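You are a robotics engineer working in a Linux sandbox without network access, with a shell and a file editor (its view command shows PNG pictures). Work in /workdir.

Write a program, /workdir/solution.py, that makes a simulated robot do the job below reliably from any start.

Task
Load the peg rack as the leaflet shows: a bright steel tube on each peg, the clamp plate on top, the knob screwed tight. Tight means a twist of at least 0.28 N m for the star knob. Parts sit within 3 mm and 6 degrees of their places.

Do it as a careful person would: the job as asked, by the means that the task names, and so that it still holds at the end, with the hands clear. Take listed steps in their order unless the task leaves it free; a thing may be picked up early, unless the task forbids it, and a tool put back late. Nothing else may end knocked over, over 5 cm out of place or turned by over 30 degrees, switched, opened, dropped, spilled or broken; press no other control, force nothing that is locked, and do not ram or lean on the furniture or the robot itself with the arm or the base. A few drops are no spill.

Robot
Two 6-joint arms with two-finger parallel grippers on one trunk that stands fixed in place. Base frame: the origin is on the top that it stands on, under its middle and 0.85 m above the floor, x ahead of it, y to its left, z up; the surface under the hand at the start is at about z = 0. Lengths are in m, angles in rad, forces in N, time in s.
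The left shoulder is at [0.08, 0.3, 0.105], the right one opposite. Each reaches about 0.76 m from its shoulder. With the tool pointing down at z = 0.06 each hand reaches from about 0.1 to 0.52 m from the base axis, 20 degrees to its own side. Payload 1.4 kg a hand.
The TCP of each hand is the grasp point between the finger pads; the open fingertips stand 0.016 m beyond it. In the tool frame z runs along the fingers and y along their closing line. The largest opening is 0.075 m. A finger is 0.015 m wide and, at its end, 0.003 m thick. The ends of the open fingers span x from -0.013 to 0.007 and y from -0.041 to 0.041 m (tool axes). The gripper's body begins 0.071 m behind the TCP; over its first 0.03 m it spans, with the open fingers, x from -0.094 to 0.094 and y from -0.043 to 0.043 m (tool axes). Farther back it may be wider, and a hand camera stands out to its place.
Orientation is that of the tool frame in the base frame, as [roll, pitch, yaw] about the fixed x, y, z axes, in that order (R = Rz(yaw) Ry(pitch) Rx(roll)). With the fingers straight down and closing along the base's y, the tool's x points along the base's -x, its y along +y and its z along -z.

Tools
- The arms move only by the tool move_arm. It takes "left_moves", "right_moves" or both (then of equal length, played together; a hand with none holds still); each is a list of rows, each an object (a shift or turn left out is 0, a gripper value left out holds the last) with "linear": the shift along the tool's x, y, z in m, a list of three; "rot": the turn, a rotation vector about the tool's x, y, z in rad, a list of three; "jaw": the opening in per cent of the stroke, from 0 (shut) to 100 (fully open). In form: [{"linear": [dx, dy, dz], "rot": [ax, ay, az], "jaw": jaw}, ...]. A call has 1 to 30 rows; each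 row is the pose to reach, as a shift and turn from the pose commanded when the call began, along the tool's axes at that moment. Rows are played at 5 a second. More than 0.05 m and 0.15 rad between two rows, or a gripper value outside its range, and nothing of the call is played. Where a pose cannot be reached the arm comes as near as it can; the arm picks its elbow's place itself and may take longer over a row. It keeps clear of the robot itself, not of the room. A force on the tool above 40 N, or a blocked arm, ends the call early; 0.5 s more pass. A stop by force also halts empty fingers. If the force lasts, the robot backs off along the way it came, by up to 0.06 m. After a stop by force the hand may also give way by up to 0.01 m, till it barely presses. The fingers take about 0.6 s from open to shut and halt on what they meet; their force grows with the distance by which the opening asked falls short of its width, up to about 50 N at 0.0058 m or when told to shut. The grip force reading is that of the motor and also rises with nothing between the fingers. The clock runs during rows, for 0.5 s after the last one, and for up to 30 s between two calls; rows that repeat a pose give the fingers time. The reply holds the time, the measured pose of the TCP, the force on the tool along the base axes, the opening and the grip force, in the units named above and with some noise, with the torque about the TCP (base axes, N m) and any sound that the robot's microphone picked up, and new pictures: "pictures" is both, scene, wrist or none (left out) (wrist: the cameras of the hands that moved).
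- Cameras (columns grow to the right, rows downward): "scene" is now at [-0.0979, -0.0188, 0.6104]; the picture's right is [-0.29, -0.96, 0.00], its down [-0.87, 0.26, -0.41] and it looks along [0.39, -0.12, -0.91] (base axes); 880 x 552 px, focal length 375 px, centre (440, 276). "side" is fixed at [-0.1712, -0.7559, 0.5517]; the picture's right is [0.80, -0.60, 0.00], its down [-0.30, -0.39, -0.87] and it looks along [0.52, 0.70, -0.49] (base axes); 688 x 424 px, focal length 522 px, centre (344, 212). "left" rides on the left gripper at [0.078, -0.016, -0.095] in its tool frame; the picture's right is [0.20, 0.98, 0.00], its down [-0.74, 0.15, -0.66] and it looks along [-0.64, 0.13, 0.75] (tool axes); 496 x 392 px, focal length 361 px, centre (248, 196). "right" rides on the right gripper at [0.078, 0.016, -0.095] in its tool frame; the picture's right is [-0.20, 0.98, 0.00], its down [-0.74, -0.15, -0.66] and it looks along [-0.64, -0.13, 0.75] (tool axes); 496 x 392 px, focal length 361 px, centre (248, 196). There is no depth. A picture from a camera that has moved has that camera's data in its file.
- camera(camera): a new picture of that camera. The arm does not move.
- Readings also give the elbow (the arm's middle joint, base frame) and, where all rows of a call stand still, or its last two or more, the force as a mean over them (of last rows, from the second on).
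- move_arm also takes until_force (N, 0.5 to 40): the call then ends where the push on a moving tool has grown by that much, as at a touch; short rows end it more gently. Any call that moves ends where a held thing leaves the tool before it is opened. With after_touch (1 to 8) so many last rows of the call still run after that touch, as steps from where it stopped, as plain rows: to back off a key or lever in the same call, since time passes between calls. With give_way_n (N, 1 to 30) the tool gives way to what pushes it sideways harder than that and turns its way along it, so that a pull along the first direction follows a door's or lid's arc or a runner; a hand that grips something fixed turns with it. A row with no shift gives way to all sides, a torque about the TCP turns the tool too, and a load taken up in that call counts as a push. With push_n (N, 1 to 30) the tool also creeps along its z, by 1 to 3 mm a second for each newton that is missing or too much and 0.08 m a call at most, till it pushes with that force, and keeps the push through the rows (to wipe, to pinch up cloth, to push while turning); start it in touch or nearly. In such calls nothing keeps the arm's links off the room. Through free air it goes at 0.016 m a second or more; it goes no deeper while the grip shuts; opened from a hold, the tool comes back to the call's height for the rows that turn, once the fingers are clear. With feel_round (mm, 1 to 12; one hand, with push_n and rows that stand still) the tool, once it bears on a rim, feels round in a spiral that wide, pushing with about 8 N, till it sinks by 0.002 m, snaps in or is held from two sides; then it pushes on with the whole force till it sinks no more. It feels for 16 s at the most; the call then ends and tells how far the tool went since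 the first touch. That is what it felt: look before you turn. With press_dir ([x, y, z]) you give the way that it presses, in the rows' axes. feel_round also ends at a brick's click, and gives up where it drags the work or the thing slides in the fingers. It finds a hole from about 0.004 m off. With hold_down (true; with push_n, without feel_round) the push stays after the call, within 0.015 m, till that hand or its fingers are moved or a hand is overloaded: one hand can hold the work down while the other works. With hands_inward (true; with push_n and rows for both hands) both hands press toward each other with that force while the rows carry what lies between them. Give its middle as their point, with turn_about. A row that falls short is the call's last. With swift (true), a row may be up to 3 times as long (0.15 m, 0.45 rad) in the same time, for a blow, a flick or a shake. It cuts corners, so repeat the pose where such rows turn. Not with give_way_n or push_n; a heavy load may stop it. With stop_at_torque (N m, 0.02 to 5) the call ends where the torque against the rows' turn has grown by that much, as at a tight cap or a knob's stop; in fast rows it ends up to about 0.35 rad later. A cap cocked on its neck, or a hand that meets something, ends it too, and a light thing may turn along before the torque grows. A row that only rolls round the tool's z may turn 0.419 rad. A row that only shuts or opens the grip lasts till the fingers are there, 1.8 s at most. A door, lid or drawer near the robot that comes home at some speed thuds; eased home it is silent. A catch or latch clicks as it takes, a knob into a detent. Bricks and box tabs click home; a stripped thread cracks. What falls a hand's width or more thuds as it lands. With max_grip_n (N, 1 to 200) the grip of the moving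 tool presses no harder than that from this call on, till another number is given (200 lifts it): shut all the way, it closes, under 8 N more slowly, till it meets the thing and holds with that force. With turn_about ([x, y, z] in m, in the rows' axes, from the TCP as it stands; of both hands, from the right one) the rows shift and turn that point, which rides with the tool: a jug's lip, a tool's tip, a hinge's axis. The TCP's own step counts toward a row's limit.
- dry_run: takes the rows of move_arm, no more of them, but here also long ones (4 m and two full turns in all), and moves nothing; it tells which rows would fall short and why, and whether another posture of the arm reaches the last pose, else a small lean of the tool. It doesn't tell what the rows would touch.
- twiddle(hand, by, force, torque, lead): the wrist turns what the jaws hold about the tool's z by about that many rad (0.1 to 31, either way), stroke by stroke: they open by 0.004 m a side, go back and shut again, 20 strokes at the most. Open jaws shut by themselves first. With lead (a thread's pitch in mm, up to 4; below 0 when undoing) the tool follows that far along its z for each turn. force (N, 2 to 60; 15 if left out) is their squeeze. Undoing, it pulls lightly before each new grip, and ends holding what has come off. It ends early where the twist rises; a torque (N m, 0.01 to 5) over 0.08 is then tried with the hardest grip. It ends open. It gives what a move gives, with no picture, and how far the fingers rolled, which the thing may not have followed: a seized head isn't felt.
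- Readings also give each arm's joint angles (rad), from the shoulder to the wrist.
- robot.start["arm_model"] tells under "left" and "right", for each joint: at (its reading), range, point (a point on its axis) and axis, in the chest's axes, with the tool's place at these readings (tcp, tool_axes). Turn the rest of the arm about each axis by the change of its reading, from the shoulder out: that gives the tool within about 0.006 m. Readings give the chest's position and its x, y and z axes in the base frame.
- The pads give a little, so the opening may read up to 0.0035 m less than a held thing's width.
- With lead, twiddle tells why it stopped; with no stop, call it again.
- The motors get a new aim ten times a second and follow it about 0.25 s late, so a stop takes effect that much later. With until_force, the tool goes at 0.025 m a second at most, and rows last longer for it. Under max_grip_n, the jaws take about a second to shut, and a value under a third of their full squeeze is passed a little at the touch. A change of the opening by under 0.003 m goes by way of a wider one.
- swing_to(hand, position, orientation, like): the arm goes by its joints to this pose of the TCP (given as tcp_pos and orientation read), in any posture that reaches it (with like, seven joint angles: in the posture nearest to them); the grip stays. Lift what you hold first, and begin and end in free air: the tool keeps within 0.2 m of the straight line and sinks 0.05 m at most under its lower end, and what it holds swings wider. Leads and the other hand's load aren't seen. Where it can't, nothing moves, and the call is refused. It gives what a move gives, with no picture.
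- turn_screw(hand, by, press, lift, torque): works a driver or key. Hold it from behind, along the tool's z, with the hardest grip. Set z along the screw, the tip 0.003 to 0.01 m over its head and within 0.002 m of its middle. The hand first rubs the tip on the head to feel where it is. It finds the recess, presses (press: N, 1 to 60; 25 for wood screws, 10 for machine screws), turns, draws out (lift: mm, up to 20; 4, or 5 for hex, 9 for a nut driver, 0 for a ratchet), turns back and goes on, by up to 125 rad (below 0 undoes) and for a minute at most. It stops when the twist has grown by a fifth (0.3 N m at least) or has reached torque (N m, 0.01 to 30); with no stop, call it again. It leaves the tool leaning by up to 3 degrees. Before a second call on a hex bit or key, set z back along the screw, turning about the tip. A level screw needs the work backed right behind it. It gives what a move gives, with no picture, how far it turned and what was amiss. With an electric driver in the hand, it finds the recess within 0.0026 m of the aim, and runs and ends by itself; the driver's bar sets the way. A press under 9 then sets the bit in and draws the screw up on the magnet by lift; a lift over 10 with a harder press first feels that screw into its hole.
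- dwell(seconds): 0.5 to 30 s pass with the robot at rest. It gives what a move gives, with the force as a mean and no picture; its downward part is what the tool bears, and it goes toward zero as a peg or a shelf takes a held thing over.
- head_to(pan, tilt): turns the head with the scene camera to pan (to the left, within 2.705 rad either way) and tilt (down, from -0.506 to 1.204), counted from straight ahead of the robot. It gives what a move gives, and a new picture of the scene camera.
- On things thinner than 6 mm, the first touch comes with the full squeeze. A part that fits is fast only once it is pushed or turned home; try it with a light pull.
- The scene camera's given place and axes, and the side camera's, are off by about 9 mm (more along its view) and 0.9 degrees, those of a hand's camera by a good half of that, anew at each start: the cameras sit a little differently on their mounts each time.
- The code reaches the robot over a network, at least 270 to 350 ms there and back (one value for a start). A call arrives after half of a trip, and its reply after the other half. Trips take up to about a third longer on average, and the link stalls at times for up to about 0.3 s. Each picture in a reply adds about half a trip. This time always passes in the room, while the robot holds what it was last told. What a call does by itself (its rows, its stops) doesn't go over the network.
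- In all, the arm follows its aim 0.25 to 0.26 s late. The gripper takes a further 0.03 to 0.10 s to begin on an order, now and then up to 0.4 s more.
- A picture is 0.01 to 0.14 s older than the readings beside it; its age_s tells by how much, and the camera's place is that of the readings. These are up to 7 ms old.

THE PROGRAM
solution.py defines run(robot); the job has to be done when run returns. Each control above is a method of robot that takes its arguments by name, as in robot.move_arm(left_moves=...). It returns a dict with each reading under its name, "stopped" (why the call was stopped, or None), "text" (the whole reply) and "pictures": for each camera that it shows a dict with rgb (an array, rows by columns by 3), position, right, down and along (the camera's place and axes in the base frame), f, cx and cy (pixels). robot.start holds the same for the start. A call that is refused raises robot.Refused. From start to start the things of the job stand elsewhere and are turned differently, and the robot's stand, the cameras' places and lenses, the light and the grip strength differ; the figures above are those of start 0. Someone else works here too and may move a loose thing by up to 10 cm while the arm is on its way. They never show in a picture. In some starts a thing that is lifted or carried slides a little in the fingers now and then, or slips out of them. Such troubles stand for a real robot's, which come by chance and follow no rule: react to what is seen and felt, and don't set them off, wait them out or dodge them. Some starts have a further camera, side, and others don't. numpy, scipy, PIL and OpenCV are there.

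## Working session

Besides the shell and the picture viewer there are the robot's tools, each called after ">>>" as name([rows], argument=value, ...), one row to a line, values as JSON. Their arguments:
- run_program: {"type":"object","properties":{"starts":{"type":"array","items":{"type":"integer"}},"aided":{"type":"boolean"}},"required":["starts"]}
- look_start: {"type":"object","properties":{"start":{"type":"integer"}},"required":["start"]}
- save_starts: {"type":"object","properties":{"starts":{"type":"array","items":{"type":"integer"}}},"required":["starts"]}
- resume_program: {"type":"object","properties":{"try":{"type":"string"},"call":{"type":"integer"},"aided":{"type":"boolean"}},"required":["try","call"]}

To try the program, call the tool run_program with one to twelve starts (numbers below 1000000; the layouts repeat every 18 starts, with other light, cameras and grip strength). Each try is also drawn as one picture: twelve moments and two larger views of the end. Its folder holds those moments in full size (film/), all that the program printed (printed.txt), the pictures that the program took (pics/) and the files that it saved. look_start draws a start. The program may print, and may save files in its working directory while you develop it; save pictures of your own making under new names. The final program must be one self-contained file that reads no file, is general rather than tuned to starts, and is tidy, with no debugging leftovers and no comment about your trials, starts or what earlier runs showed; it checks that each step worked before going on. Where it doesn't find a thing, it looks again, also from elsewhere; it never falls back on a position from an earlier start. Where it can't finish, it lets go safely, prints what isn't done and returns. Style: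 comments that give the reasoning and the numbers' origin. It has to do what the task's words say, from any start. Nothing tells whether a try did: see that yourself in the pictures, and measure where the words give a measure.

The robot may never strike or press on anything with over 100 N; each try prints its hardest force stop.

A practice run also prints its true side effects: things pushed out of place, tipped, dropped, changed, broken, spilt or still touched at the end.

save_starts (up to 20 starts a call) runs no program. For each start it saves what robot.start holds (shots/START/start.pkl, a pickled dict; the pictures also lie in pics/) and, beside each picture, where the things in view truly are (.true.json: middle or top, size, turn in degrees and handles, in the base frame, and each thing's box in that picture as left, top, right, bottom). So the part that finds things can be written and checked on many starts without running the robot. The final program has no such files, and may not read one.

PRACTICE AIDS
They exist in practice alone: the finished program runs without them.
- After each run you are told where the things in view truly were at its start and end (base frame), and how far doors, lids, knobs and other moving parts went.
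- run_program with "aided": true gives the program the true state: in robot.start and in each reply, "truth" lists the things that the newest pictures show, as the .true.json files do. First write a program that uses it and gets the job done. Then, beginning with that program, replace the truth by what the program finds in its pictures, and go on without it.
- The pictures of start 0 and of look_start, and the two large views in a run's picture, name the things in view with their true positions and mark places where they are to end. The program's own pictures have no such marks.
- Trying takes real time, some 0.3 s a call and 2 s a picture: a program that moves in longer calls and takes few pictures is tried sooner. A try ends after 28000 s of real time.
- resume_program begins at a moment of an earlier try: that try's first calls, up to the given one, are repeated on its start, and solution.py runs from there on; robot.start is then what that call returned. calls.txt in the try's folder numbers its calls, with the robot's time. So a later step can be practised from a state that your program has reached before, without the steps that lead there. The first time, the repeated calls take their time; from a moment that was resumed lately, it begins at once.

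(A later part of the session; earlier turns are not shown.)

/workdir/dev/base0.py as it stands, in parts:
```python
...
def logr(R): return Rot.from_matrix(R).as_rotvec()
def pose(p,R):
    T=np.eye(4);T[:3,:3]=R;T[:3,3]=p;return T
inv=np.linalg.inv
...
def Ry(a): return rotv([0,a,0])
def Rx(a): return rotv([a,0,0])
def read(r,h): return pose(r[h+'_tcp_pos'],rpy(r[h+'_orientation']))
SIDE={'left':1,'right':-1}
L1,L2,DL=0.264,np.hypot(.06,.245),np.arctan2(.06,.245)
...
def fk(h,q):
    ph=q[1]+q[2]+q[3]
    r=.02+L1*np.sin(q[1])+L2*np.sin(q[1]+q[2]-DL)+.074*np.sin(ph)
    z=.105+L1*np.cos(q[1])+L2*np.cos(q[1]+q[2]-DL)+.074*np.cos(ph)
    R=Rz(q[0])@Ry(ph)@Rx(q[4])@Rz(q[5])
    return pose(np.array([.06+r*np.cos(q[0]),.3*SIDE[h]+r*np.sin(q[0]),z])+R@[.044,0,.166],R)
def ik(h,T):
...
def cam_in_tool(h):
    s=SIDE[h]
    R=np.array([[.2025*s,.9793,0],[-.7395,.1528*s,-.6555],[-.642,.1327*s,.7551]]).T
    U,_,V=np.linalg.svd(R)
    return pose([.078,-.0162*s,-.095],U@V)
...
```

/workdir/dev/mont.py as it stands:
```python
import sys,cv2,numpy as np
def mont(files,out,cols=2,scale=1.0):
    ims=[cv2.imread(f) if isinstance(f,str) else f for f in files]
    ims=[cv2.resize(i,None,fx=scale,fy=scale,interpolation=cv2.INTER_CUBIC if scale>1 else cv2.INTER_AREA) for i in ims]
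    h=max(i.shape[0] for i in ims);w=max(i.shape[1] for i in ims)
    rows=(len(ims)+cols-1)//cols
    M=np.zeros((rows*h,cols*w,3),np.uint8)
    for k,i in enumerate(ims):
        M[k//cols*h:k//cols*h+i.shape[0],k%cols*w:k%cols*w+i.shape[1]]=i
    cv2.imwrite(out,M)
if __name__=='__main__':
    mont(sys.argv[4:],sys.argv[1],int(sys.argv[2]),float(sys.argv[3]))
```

```bash
cd /workdir; ls runs/003_start3 runs/003_start3/pics | head -40; head -c 3500 runs/003_start3/printed.txt; head -c 1000 runs/003_start3/calls.txt; python3 dev/mont.py v/a.png 4 1 $(ls runs/003_start3/pics/*right.png | sed -n '2,23p' | awk 'NR%2==0 || NR>20')
```

```text
runs/003_start3:
calls.txt
film
film.png
log.pkl
pics
printed.txt
solution.py

runs/003_start3/pics:
000_left.json
000_left.png
000_right.json
000_right.png
000_scene.json
000_scene.png
000_side.json
000_side.png
006_scene.json
006_scene.png
009_right.json
009_right.png
010_right.json
010_right.png
011_right.json
011_right.png
013_right.json
013_right.png
014_right.json
014_right.png
015_right.json
015_right.png
017_right.json
017_right.png
018_right.json
018_right.png
019_right.json
019_right.png
021_right.json
021_right.png
{'bright tube': array([0.389, 0.145, 0.03 ]), 'clamp plate': array([ 0.318, -0.203,  0.031]), 'star knob': array([ 0.186, -0.358,  0.016]), 'black cylinder': array([0.509, 0.024, 0.059]), 'emergency stop button': array([0.287, 0.536, 0.145]), 'peg rack': array([ 0.275, -0.03 ,  0.069])}
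time_s: 1.2
left_tcp_pos: [0.3768, 0.2958, 0.2309]
left_orientation: [-3.127, 0.417, -3.136]
left_ft_force: [-0.5, -2.1, 5.7]
left_ft_torque: [-0.09, 0.0, 0.03]
left_finger_gap: 0.075
left_gripper_force: 0.1
left_joint angles: [0.007, 0.03, 0.0, 1.377, 1.318, 1.562, 0.012]
left_elbow: [0.0888, 0.301, 0.3687]
right_tcp_pos: [0.3978, -0.2941, 0.1254]
right_orientation: [3.128, -0.007, 3.135]
right_ft_force: [-0.2, 0.1, 0.5]
right_ft_torque: [-0.02, -0.02, 0.01]
right_finger_gap: 0.0748
right_gripper_force: 0.1
right_joint angles: [0.009, 0.44, 0.0, 1.286, 1.422, 1.557, 0.016]
right_elbow: [0.1939, -0.3017, 0.343]
chest position: [-0.0002, -0.0001, 0.1052]
chest axes: [[1.0, 0.0, 0.0001], [0.0, 1.0, 0.0], [-0.0001, 0.0, 1.0]]
head pan, tilt: [-0.058, 1.061]
time_s: 2.5
left_tcp_pos: [0.3774, 0.2963, 0.2264]
left_orientation: [-3.128, 0.412, -3.136]
left_ft_force: [-0.9, -2.2, 2.4]
left_ft_torque: [-0.05, 0.09, 0.03]
left_finger_gap: 0.075
left_gripper_force: 0.1
left_joint angles: [0.005, 0.03, 0.0, 1.395, 1.306, 1.562, 0.01]
left_elbow: [0.0888, 0.301, 0.3687]
right_tcp_pos: [0.3758, -0.296, 0.2302]
right_orientation: [3.128, 0.41, 3.136]
right_ft_force: [-0.3, 1.6, 5.4]
right_ft_torque: [0.07, 0.02, -0.03]
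right_finger_gap: 0.0748
right_gripper_force: 0.0
right_joint angles: [0.007, 0.033, 0.0, 1.374, 1.326, 1.562, 0.01]
right_elbow: [0.0909, -0.2993, 0.3709]
chest position: [-0.0002, -0.0001, 0.1052]
chest axes: [[1.0, -0.0001, 0.0001], [0.0001, 1.0, 0.0], [-0.0001, 0.0, 1.0]]
head pan, tilt: [-0.058, 1.061]
right [ 1.177   0.0529  1.6306  1.312   0.2453 -1.8917] dq [-0.002  -0.0149 -0.0056 -0.008  -0.0131  0.0117] dp [-0.1928  1.4027  5.5978] [0.8, 1.0, 3.1]
right [ 1.4518  0.2081  1.5076  1.4677  0.5551 -1.7748] dq [-0.0028 -0.0141  0.0164 -0.0107 -0.0229 -0.0122] dp [-1.8783 -1.7695 -2.3354] [1.2, -7.6, -3.4]
right [ 1.0795 -0.1365  1.7715  1.3088  0.256  -1.5395] dq [ 0.0045  0.0105 -0.0105  0.0102  0.0142 -0.0155] dp [1.3946 0.6523 1.1571] [0.4, 3.6, 3.3]
right [ 0.7852  0.2493  1.3336  1.5113 -0.1551 -1.5129] dq [ 0.0038 -0.0173  0.0224 -0.0143  0.0133 -0.0111] dp [-0.5508 -1.7263  0.2458] [-6.3, -5.8, -4.6]
right [ 1.0576  0.1358  1.5147  1.479   0.2535 -1.4944] dq [-0.0056  0.0192 -0.0177  0.013  -0.0193 -0.0136] dp [ 0.3309  1.9894 -3.3465] [4.0, 5.7, 3.9]
right [ 1.0823 -0.0103  1.673   1.3057  0.1543 -1.3027] dq [-0.0093  0.0173 -0.018   0.0173  0.0079 -0.0163] dp [ 4.0226 -1.1026  0.3928] [3.4, 3.0, 2.7]
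right [ 1.0845  0.2561  1.3761  1.4187  0.2038 -0.604 ] dq [-0.0045 -0.0191  0.0269 -0.0177 -0.0156 -0.012 ] dp [-1.5908 -1.3498 -2.1939] [-2.3, -5.3, -4.6]
right [ 0.7694  0.1758  1.4459  1.5111 -0.1625 -0.5224] dq [ 0.0016  0.0212 -0.0169 -0.0071  0.0137 -0.0136] dp [ 5.9008  3.0381 -2.2884] [4.5, 5.2, 2.9]
right [ 0.7135 -0.0113  1.6431  1.3706 -0.2855 -0.2944] dq [ 0.0075  0.0183 -0.0181  0.0174  0.0187 -0.0096] dp [ 1.4288 -0.7788 -1.016 ] [4.1, 4.2, 4.3]
right [ 0.7254  0.0432  1.5731  1.3992 -0.2746  0.9514] dq [-0.0024 -0.0062  0.0119 -0.0062  0.0058 -0.0164] dp [ 0.0527 -2.3751 -1.963 ] [-5.0, -3.7, -4.6]
right [ 0.1735 -0.4369  2.2231  1.0114 -0.8001  1.1011] dq [ 0.0065  0.0149 -0.0201  0.0196  0.0233 -0.0151] dp [ 1.3582 -0.8932 -1 1.2 s swing_to
2 2.5 s swing_to
3 5.5 s move_arm
4 8.4 s move_arm
5 9.7 s head_to
6 16.9 s move_arm
7 19.1 s move_arm
8 21.3 s move_arm
9 24.3 s move_arm
10 26.9 s move_arm
11 29.3 s move_arm
12 31.5 s move_arm
13 34.1 s move_arm
14 36.7 s move_arm
15 38.9 s move_arm
16 42.8 s move_arm
17 45.9 s move_arm
18 48.5 s move_arm
19 50.3 s move_arm
20 52.9 s move_arm
21 55.5 s move_arm
22 57.8 s move_arm
23 61.6 s move_arm
24 68.7 s move_arm
25 69.7 s move_arm
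26 71.5 s move_arm
27 73.3 s move_arm
28 75.9 s move_arm
29 78.1 s move_arm
30 84.9 s move_arm
31 88.8 s move_arm
32 93.6 s move_arm
33 96.6 s move_arm
34 98.8 s move_arm
35 101.1 s move_arm
36 104.3 s move_arm
37 108.1 s move_arm
38 110.3 s move_arm
39 113.3 s move_arm
40 115.1 s move_arm
41 117.7 s move_arm
42 119.5 s move_arm
43 121.7 s move_arm
44 124.7 s move_arm
45 127.1 s move_arm
46 129.3 s move_arm
47 131.3 s move_arm
48 138.3 s move_arm
49 139.6 s move_arm
```

View /workdir/v/a.png

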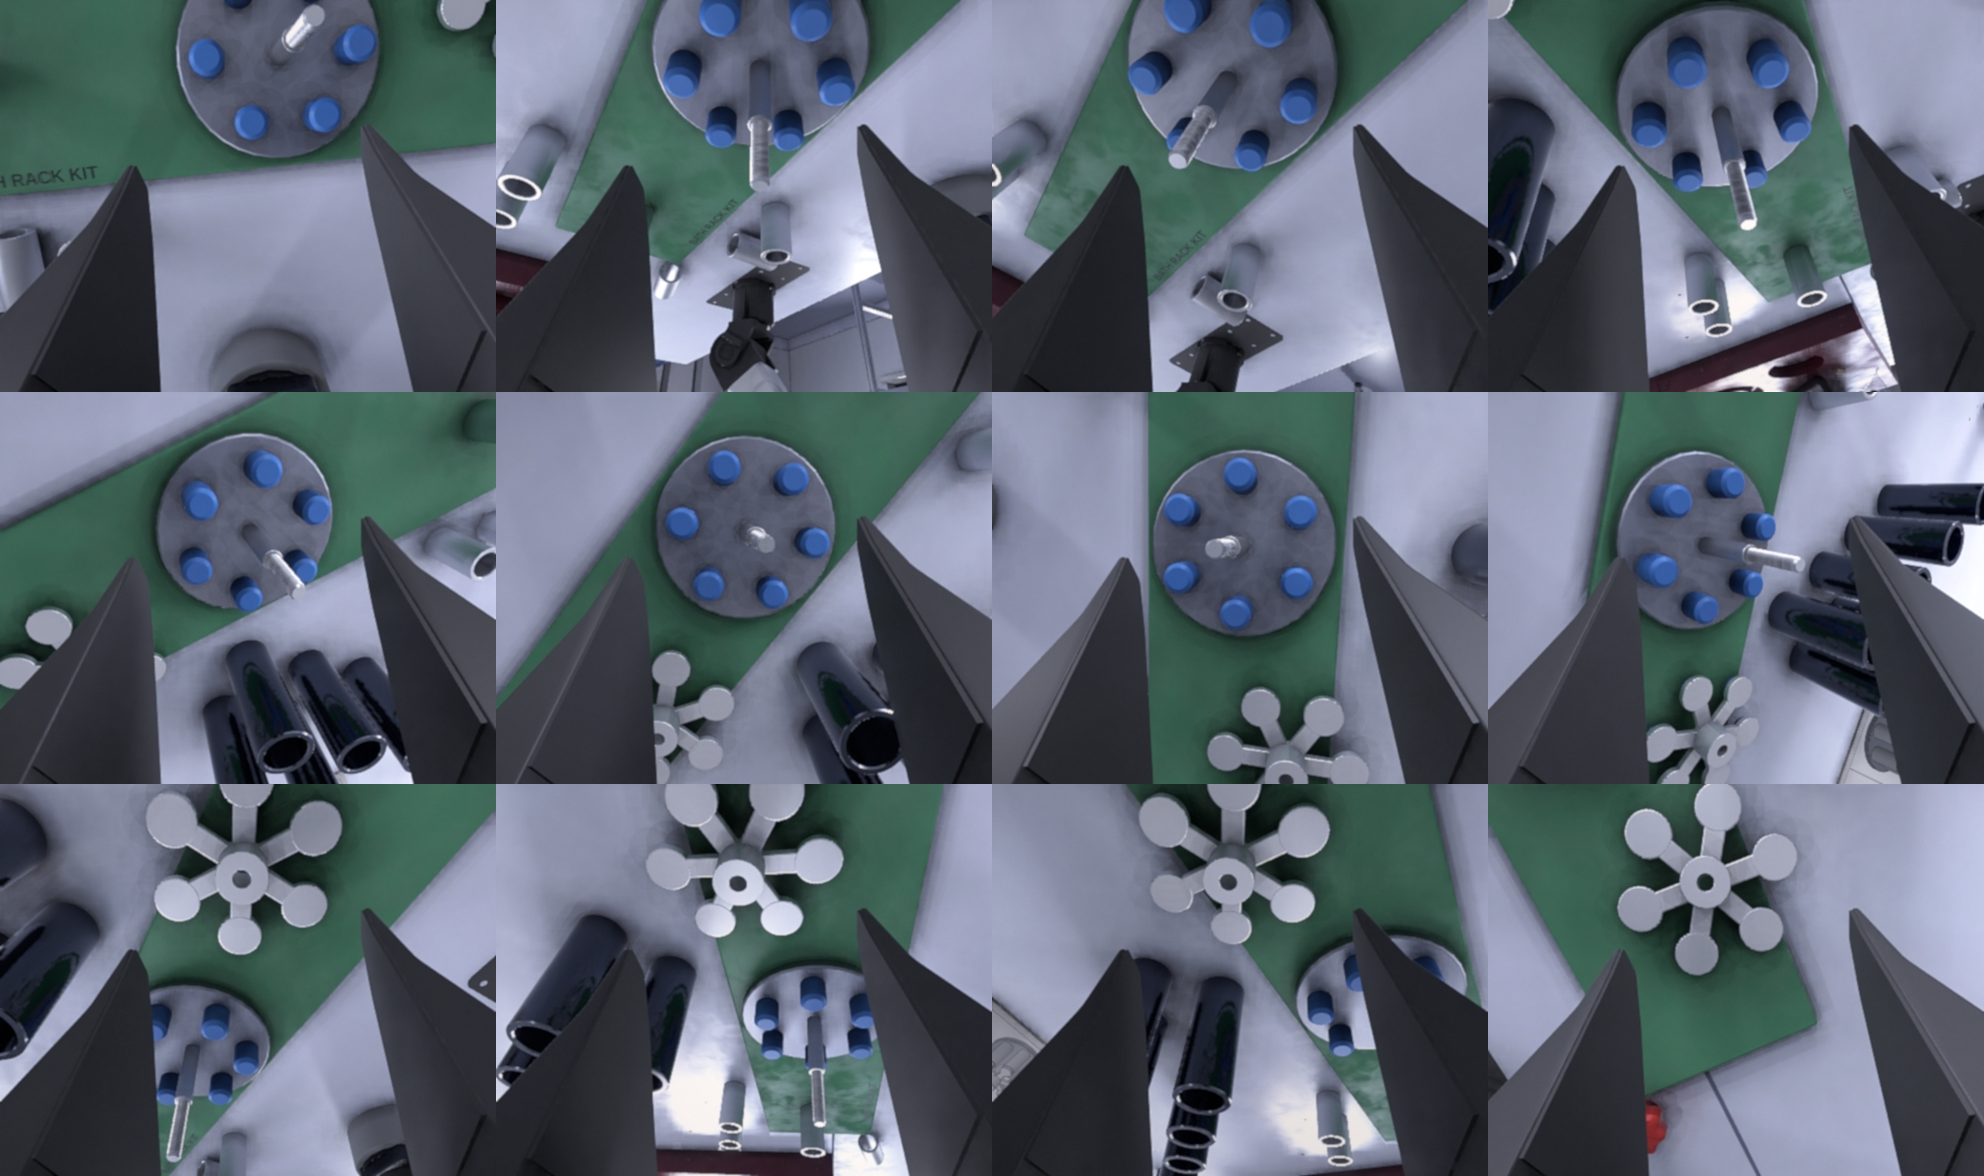

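```bash
cd /workdir; python3 - <<'E'
import sys; sys.path.insert(0,'dev')
import cv2,glob
from mont import mont
f=sorted(glob.glob('runs/003_start3/pics/*right.png'))[1:23]
g=lambda i,x,y:cv2.imread(f[i])[y:y+240,x:x+240]
mont([g(7,110,0),g(15,120,50),g(19,120,0),g(20,130,0)],'v/a.png',2,3.5)
E
```

```text
(no output)
```

View /workdir/v/a.png

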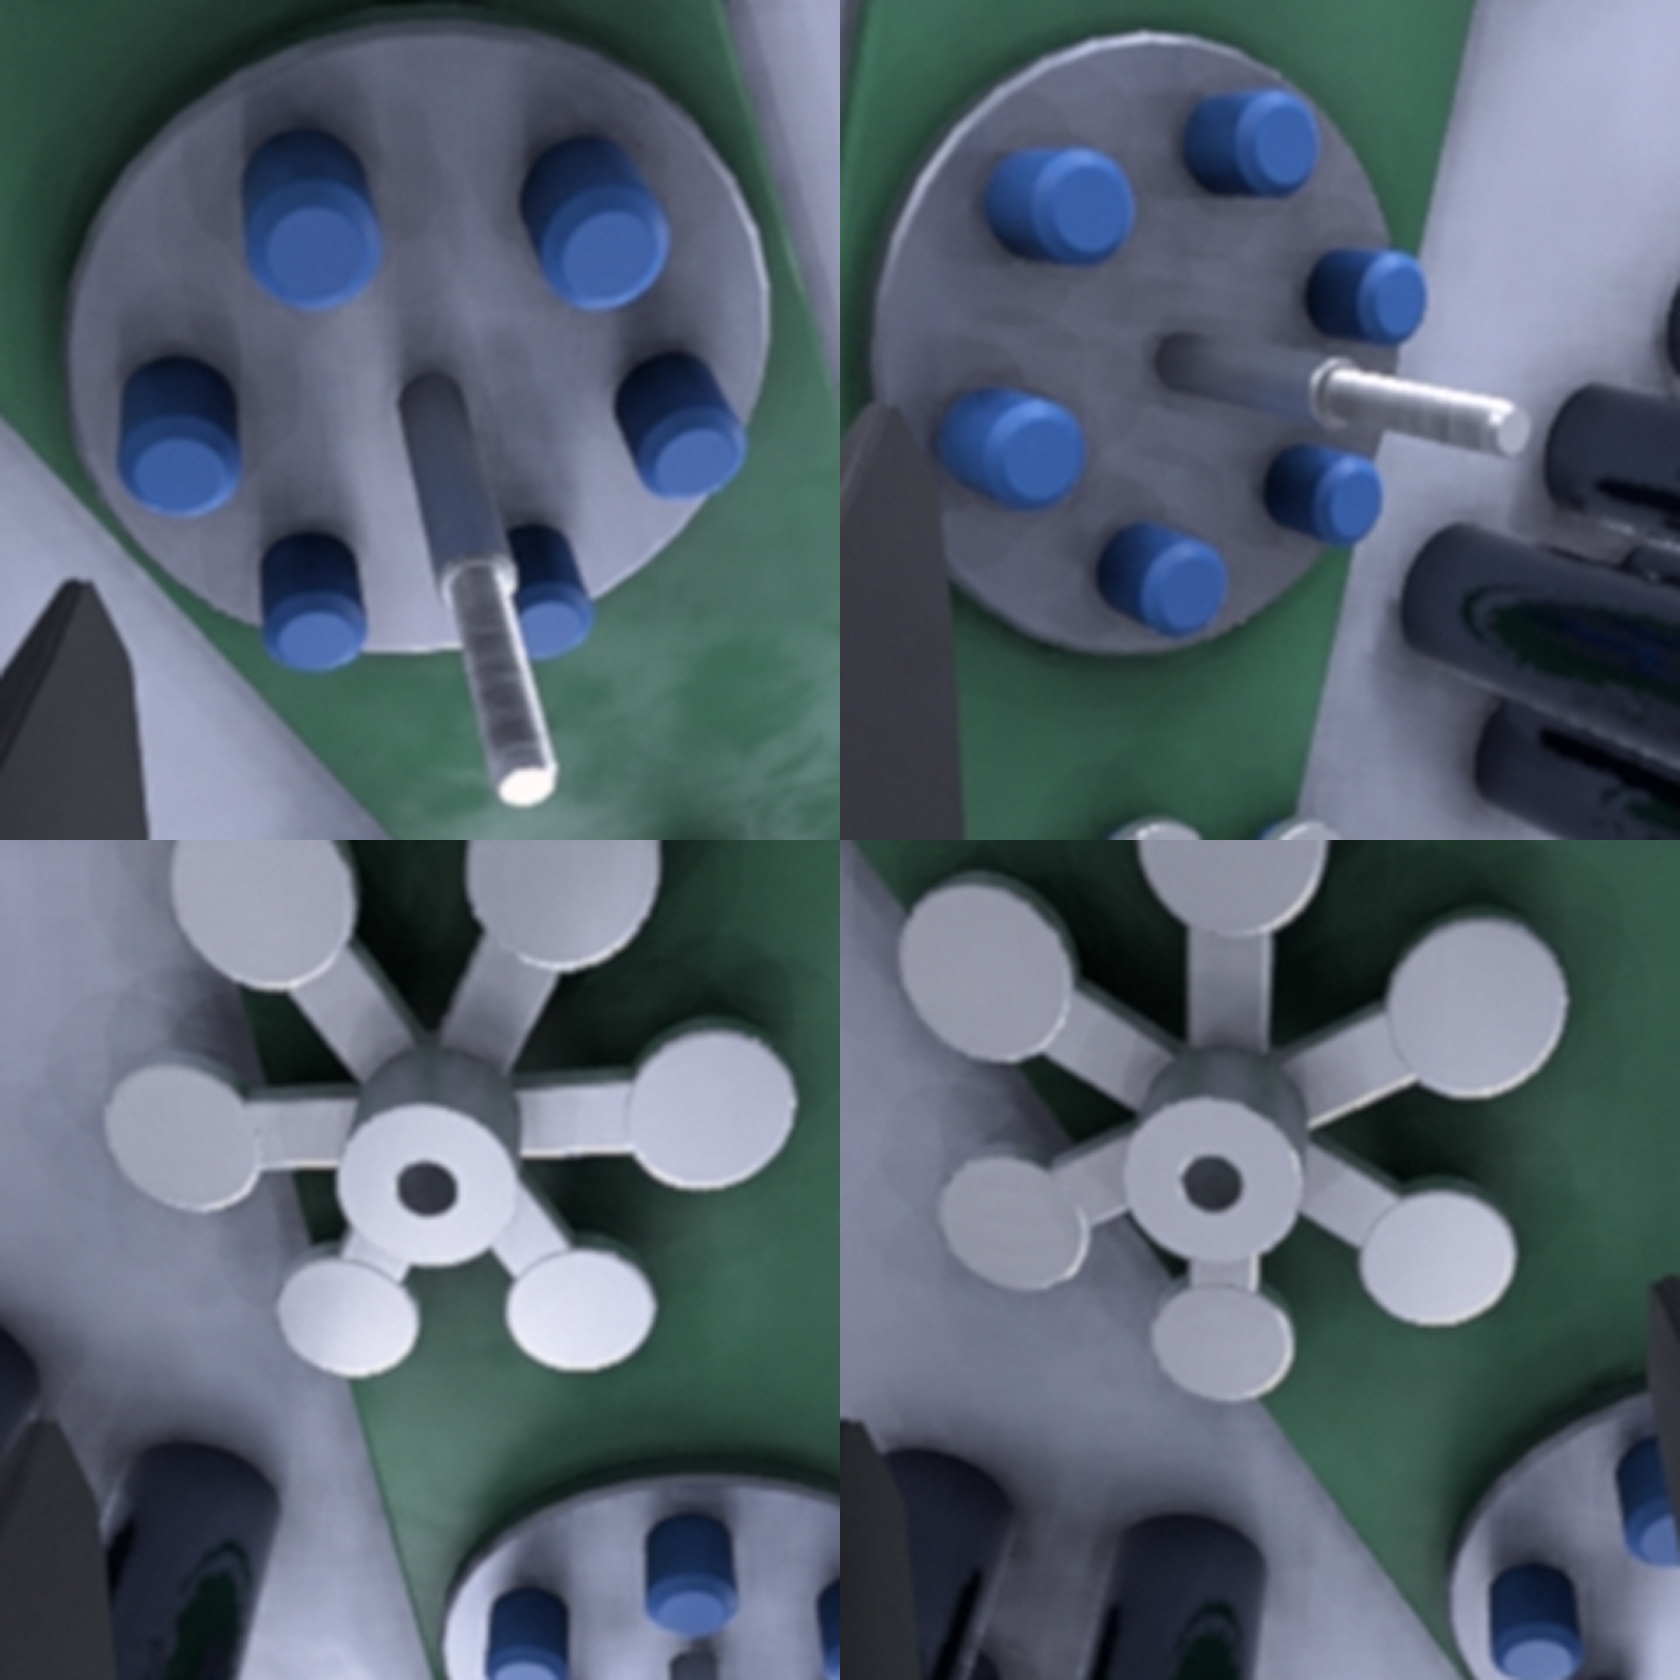

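```bash
cd /workdir; python3 - <<'E'
import re
s=open('dev/vis0.py').read()
s=s.replace("def rack(R=.052,rp=.0108,hp=.028,ch=.003,hd=.006,rs=.0055,hs=.07,rt=.004,rd=.072):","def rack(R=.05,rp=.011,hp=.032,ch=.003,hd=.008,rs=.0055,hs=.072,rt=.004,rd=.071):")
s=s.replace("def plate(R=.052,rp=.0135,zp=.016,rh=.013,zh=.038,rb=.0045,wa=.006,za=.015):","def plate(R=.05,rp=.015,zp=.016,rh=.014,zh=.038,rb=.0047,wa=.0065,za=.015):")
open('dev/vis0.py','w').write(s)
s=open('dev/cal1.py').read()
a=s.index("        def res(z):");b=s.index("        print({k:round")
s=s[:a]+'''        z=np.array([par[k] for k in keys]);shs=[fn(**{**par,k:par[k]+1e-5}) for k in keys];H=np.eye(len(z))*1e4;g=np.zeros(len(z))
        for v in U:
            def f(sh,x):
                T=inv(v.pose@nudge(x))@Tw;P=sh.outline(inv(T)[:3,3])[0][v.e['idx']]
                return np.sum(v.px(apply(T,P))*v.e['n'],1)-v.e['t']
            r=f(sh,v.x);A=np.array([(f(s,v.x)-r)/1e-5 for s in shs]).T;B=np.array([(f(sh,v.x+1e-5*d)-r)/1e-5 for d in np.eye(6)]).T
            W=v.e['w']/(1+(r/.7)**2)**2;A=A-B@np.linalg.solve((B.T*W)@B,(B.T*W)@A)
            H+=(A.T*W)@A;g+=(A.T*W)@r
        par.update(zip(keys,z-np.linalg.solve(H,g)))
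'''+s[b:]
s=s.replace("keys=[k for k in par if k!='R']","keys=[k for k in par if k not in('R','zh')]").replace("range(4):","range(6):")
s=s.replace("for d in [(a,b) for a in(-.03,0,.03) for b in(-.03,0,.03)]:","for d in [(a,b) for a in(-.03,0,.03) for b in(-.03,0,.03)]:")
s=s.replace("[0,0,0,*d,0],sp)","[0,0,0,*d,0],sp,(8,6,4,3,2,1.5,1))")
open('dev/cal1.py','w').write(s)
E
export OMP_NUM_THREADS=1 OPENBLAS_NUM_THREADS=1; time python3 dev/cal1.py | grep -v '^left'
```

```text
{'R': 50.0, 'rp': 11.04, 'hp': 32.22, 'ch': 2.86, 'hd': 8.37, 'rs': 5.53, 'hs': 72.18, 'rt': 4.07, 'rd': 71.17} 0.8123528778821502
{'R': 50.0, 'rp': 11.07, 'hp': 32.5, 'ch': 2.8, 'hd': 8.71, 'rs': 5.54, 'hs': 72.36, 'rt': 4.12, 'rd': 71.29} 0.8247235773374464
{'R': 50.0, 'rp': 11.09, 'hp': 32.84, 'ch': 2.79, 'hd': 9.07, 'rs': 5.56, 'hs': 72.62, 'rt': 4.17, 'rd': 71.36} 0.8289199587139524
{'R': 50.0, 'rp': 11.1, 'hp': 33.3, 'ch': 2.79, 'hd': 9.54, 'rs': 5.56, 'hs': 72.99, 'rt': 4.23, 'rd': 71.4} 0.8277311646314403
{'R': 50.0, 'rp': 11.11, 'hp': 33.64, 'ch': 2.79, 'hd': 9.87, 'rs': 5.57, 'hs': 73.24, 'rt': 4.29, 'rd': 71.42} 0.8304084600197417
{'R': 50.0, 'rp': 11.11, 'hp': 33.82, 'ch': 2.79, 'hd': 10.02, 'rs': 5.57, 'hs': 73.33, 'rt': 4.34, 'rd': 71.44} 0.8294834089902161
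right [ 1.18  0.04  1.62  1.3   0.23 -1.88] q 0.84 [-15.4   0.2  15.8] [ 0.7  -1.95 -1.12]
right [ 1.45  0.19  1.52  1.46  0.53 -1.79] q 0.82 [-20.4  -1.9  18.4] [-0.37 -1.65 -1.26]
right [ 1.08 -0.13  1.76  1.32  0.27 -1.56] q 0.72 [-16.8   2.4  15.2] [ 0.24 -1.84 -1.61]
right [ 0.79  0.23  1.36  1.5  -0.14 -1.52] q 0.79 [-12.8  -1.3  13.9] [-0.02 -1.88 -1.7 ]
right [ 1.05  0.16  1.5   1.49  0.23 -1.51] q 0.78 [-15.9   2.1  15.9] [-0.03 -1.51 -0.99]
right [ 1.07  0.01  1.66  1.32  0.16 -1.32] q 0.71 [-13.2   3.3  15.3] [-0.33 -1.6  -1.28]
right [ 1.08  0.24  1.4   1.4   0.19 -0.62] q 0.75 [-8.8  3.4 15.8] [-2.31 -1.11 -1.37]
right [ 0.77  0.2   1.43  1.5  -0.15 -0.54] q 0.71 [-9.6  0.8 13.5] [-1.95 -1.36 -1.76]
right [ 0.72  0.01  1.62  1.39 -0.27 -0.3 ] q 0.68 [-8.3  1.3 11.5] [-2.42 -0.64 -1.87]
right [ 0.72  0.04  1.58  1.39 -0.27  0.94] q 0.77 [-4.3 -3.6 10.8] [-2.51  1.4  -1.85]
right [ 0.18 -0.42  2.2   1.03 -0.78  1.09] q 0.71 [-3.2 -1.6  6.2] [-2.23  1.77 -2.65]
right [ 0.55  0.2   1.45  1.49 -0.46  1.25] q 0.86 [-6.  -2.5  9. ] [-2.24  1.99 -1.77]
right [ 0.53  0.26  1.46  1.46 -0.5   1.32] q 0.86 [-4.8 -1.8  8.7] [-1.48  1.95 -1.77]
right [ 0.49  0.06  1.7   1.22 -0.53  1.94] q 0.90 [-5.2 -4.3  8.5] [ 0.19  2.29 -1.81]
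right [ 0.97 -0.16  1.81  1.11  0.01  1.96] q 0.81 [-5.3 -8.5 11.2] [ 0.35  2.02 -1.71]
right [ 1.05 -0.67  2.33  0.7   0.12  2.  ] q 0.77 [ -4.8 -10.4   8.6] [ 0.24  2.08 -2.45]
{'R': 50.0, 'rp': 15.21, 'zp': 16.33, 'rh': 14.42, 'zh': 38.0, 'rb': 5.1, 'wa': 6.92, 'za': 16.09} 0.614913079277064
{'R': 50.0, 'rp': 15.38, 'zp': 16.38, 'rh': 14.59, 'zh': 38.0, 'rb': 5.32, 'wa': 7.04, 'za': 16.3} 0.7638309426679579
{'R': 50.0, 'rp': 15.46, 'zp': 16.31, 'rh': 14.72, 'zh': 38.0, 'rb': 5.37, 'wa': 7.09, 'za': 16.29} 0.7956143232364533
{'R': 50.0, 'rp': 15.5, 'zp': 16.24, 'rh': 14.88, 'zh': 38.0, 'rb': 5.39, 'wa': 7.11, 'za': 16.26} 0.8031729795669569
{'R': 50.0, 'rp': 15.52, 'zp': 16.18, 'rh': 15.07, 'zh': 38.0, 'rb': 5.39, 'wa': 7.12, 'za': 16.22} 0.8069704691070907
{'R': 50.0, 'rp': 15.53, 'zp': 16.14, 'rh': 15.34, 'zh': 38.0, 'rb': 5.4, 'wa': 7.12, 'za': 16.19} 0.8178194593266505
right [ 0.48 -0.26  1.85  1.39  0.04 -1.81] q 0.78 [-14.   -1.3  11.2] [ 1.23 -1.71 -1.39]
right [ 0.53 -0.03  1.7   1.47  0.14 -1.74] q 0.80 [-14.   -0.3  12.4] [ 1.13 -1.82 -1.25]
right [ 0.55  0.07  1.65  1.48  0.19 -1.54] q 0.82 [-13.2   0.5  13. ] [ 0.35 -2.06 -1.32]
right [ 0.4  -0.14  1.78  1.39  0.01 -1.19] q 0.82 [-12.4   1.7  10.9] [-0.07 -1.91 -1.78]
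right [ 0.51 -0.08  1.72  1.42  0.11 -0.71] q 0.83 [-9.3  3.8 11.7] [-1.26 -1.74 -1.31]
right [-0.18 -0.22  1.96  1.26 -0.4   1.66] q 0.87 [-4.9 -2.3  4.8] [-1.04  3.33 -2.24]
real	0m26.161s
user	0m25.775s
sys	0m0.319s
```

```bash
cd /workdir; python3 dev/mont.py v/c.png 2 0.5 v/a.png v/b.png
```

```text
(no output)
```

View /workdir/v/a.png

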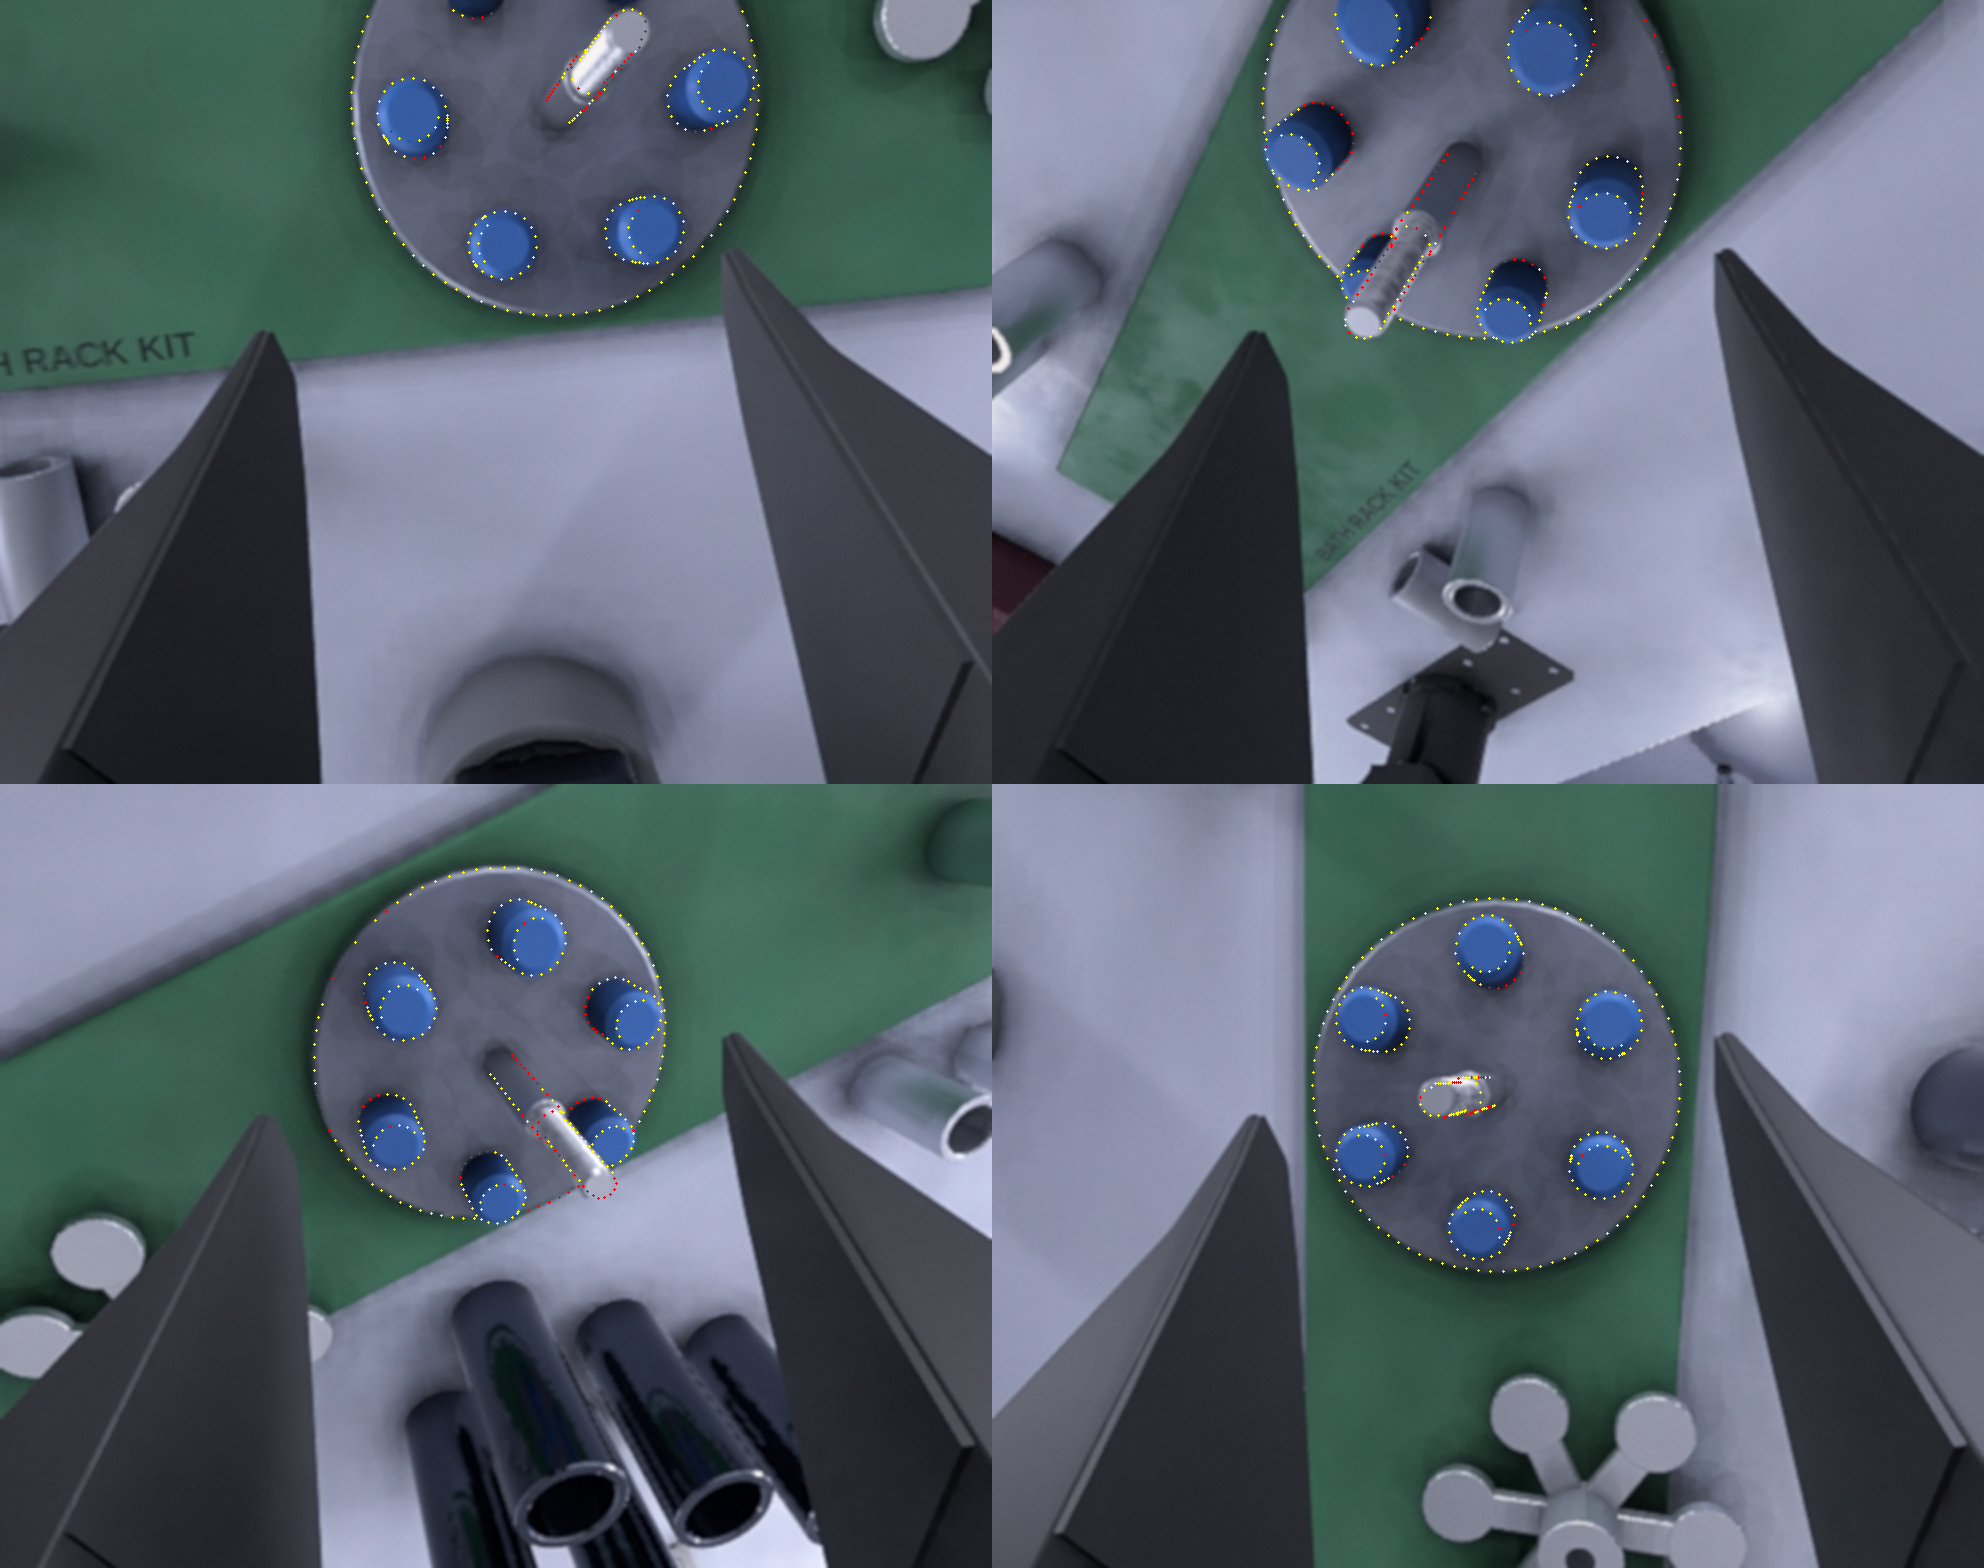

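```bash
cd /workdir; cat > dev/err1.py <<'E'
from vis0 import *
from scipy.optimize import least_squares
D=pickle.load(open('v/cal1.pkl','rb'))
def grav(q):
    ph=q[1]+q[2]+q[3]
    R=Ry(ph)@Rx(q[4]);zz=R[:,2]
    t5=.5*.08*(R[2,1]);t4=.5*.08*zz[0]+.9*.06*np.sin(ph)
    t3=t4+1.6*.25*np.sin(q[1]+q[2]-DL);t2=t3+3*.264*np.sin(q[1])
    return np.array([0,t2,t3,t4,t5,0])*9.8
for h in SIDE:
  d=[x for x in D if x[0]==h]
  for name,sp in dict(mount=[1e-6]*6+[.01]*3+[.1]*3+[1e-6]*18,offs=[.05]*6+[.01]*3+[.02]*3+[1e-6]*18,sag=[.05]*6+[.01]*3+[.02]*3+[.005]*6+[1e-6]*12,back=[.05]*6+[.01]*3+[.02]*3+[.005]*6+[.01]*6+[1e-6]*6,base=[.05]*6+[.01]*3+[.02]*3+[.005]*6+[.01]*6+[.003]*3+[.01]*3).items():
    sp=np.array(sp)
    def errs(z):
        o=[]
        for _,q,qc,P,Pt,H,qq in d:
            q=ik(h,P@inv(cam_in_tool(h))) if ik(h,P@inv(cam_in_tool(h))) is not None else q
            T=nudge(z[24:30])@fk(h,q+z[:6]+z[12:18]*grav(q)+z[18:24]*np.tanh((qc-q)/.005))@cam_in_tool(h)@nudge(z[6:12])
            E=inv(Pt)@T;o.append(np.r_[E[:3,3],logr(E[:3,:3])])
        return np.array(o)
    Ls=[np.linalg.cholesky(inv(inv(x[5])*4+np.diag([.0003]*3+[.001]*3)**2)) for x in d]
    s=least_squares(lambda z:np.r_[np.concatenate([L.T@e for L,e in zip(Ls,errs(z*sp))]),z],np.zeros(30))
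    z=s.x*sp;e=errs(z)
    print(h,name,'cost %.0f'%s.cost,'rms',(e[:,:3].std(0)*1000).round(1),np.degrees(e[:,3:].std(0)).round(2))
    print('    off',np.degrees(z[:6]).round(2),'cam',(z[6:9]*1000).round(1),np.degrees(z[9:12]).round(2),'sag',(z[12:18]*1000).round(1),'bl',np.degrees(z[18:24]).round(2),'base',(z[24:]*1000).round(1))
E
export OMP_NUM_THREADS=1 OPENBLAS_NUM_THREADS=1; time python3 dev/err1.py
python3 - <<'E'
import sys; sys.path.insert(0,'dev')
import cv2,glob,numpy as np
from mont import mont
g=lambda f:(255*(cv2.imread(f)[100:]/255.)**.55).astype(np.uint8)
mont([g(f'shots/{s}/pics/000_right.png') for s in(0,5,6,7)],'v/a.png',2,2)
E
```

```text
left mount cost 399 rms [1.6 2.6 1. ] [0.86 0.53 0.49]
    off [ 0.  0.  0.  0. -0.  0.] cam [15.3 -1.5  1.2] [ 0.29 -2.89  3.57] sag [-0.  0.  0.  0.  0. -0.] bl [-0. -0. -0. -0.  0.  0.] base [ 0.  0. -0. -0.  0.  0.]
left offs cost 77 rms [1.4 2.  1. ] [0.44 0.21 0.26]
    off [-0.04  0.76 -0.55  0.6  -0.46  4.09] cam [ 6.4 -2.2 -0.4] [-0.03 -0.33  0.35] sag [ 0. -0.  0.  0. -0. -0.] bl [-0. -0.  0. -0.  0.  0.] base [ 0. -0.  0.  0. -0. -0.]
left sag cost 75 rms [1.4 2.  1. ] [0.44 0.2  0.26]
    off [-0.03  0.56 -1.67  0.58 -0.45  4.11] cam [ 6.4 -2.1 -0.3] [-0.02 -0.33  0.35] sag [ 0.   0.6  5.   2.1 -0.4  0. ] bl [-0. -0.  0. -0.  0.  0.] base [ 0. -0.  0.  0. -0. -0.]
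left back cost 26 rms [1.5 1.9 0.8] [0.43 0.25 0.22]
    off [ 0.04  1.01 -1.21  0.73 -0.41  4.24] cam [ 6.  -1.8 -0.3] [ 0.12 -0.29  0.42] sag [ 0.  -0.3  1.8  4.7  0.4 -0. ] bl [-0.28 -0.02 -0.   -0.04 -0.12 -0.09] base [-0. -0. -0.  0. -0.  0.]
left base cost 17 rms [1.3 1.3 0.7] [0.29 0.22 0.17]
    off [ 0.3   0.59 -0.12  0.53 -0.21  4.11] cam [ 6.4 -0.5 -2. ] [ 0.04 -0.37  0.32] sag [ 0.  -0.2  0.4  3.5  0.9 -0. ] bl [-0.26 -0.05 -0.02 -0.04 -0.1  -0.09] base [  1.6  -1.1  -3.4   2.4 -10.   -5.9]
right mount cost 3270 rms [4.4 3.1 5.4] [1.77 0.94 0.75]
    off [ 0.  0.  0.  0. -0. -0.] cam [-0.8  7.3 15.7] [ 1.92  1.25 -0.57] sag [ 0. -0.  0.  0. -0.  0.] bl [-0. -0.  0. -0.  0. -0.] base [-0.  0. -0. -0. -0.  0.]
right offs cost 111 rms [1.9 2.9 1.9] [0.7  0.4  0.28]
    off [-1.03 -0.75  1.95 -1.41 -2.95 -2.11] cam [ 0.9  1.7 12.4] [ 0.31  0.14 -0.33] sag [-0.  0. -0. -0.  0.  0.] bl [-0.  0. -0. -0. -0. -0.] base [-0. -0. -0. -0. -0. -0.]
right sag cost 86 rms [1.7 3.2 1.4] [0.75 0.31 0.29]
    off [-1.03 -1.72  1.19 -1.58 -2.98 -2.11] cam [ 0.8  1.6 12.3] [ 0.31  0.13 -0.34] sag [-0.   3.1  4.2  7.8  4.9  0. ] bl [-0. -0.  0. -0. -0. -0.] base [-0. -0. -0. -0. -0. -0.]
right back cost 81 rms [1.8 3.2 1.4] [0.73 0.33 0.26]
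    off [-1.02 -1.71  1.23 -1.61 -2.98 -2.01] cam [ 0.9  2.  12. ] [ 0.34  0.13 -0.33] sag [0.  3.4 4.  7.9 5.5 0. ] bl [-0.1  -0.05 -0.05 -0.04 -0.06 -0.14] base [-0. -0. -0. -0. -0. -0.]
right base cost 28 rms [1.4 1.3 0.4] [0.27 0.26 0.13]
    off [-0.73 -0.12  0.47 -1.1  -3.3  -1.61] cam [-0.4  0.9 12.6] [ 0.24  0.27 -0.07] sag [ 0.   1.5  2.   4.3  2.6 -0. ] bl [-0.14 -0.01 -0.02 -0.06 -0.02 -0.14] base [  1.7  -5.   -4.6  -5.7 -20.2   1.5]
real	0m27.481s
user	0m27.193s
sys	0m0.174s
```

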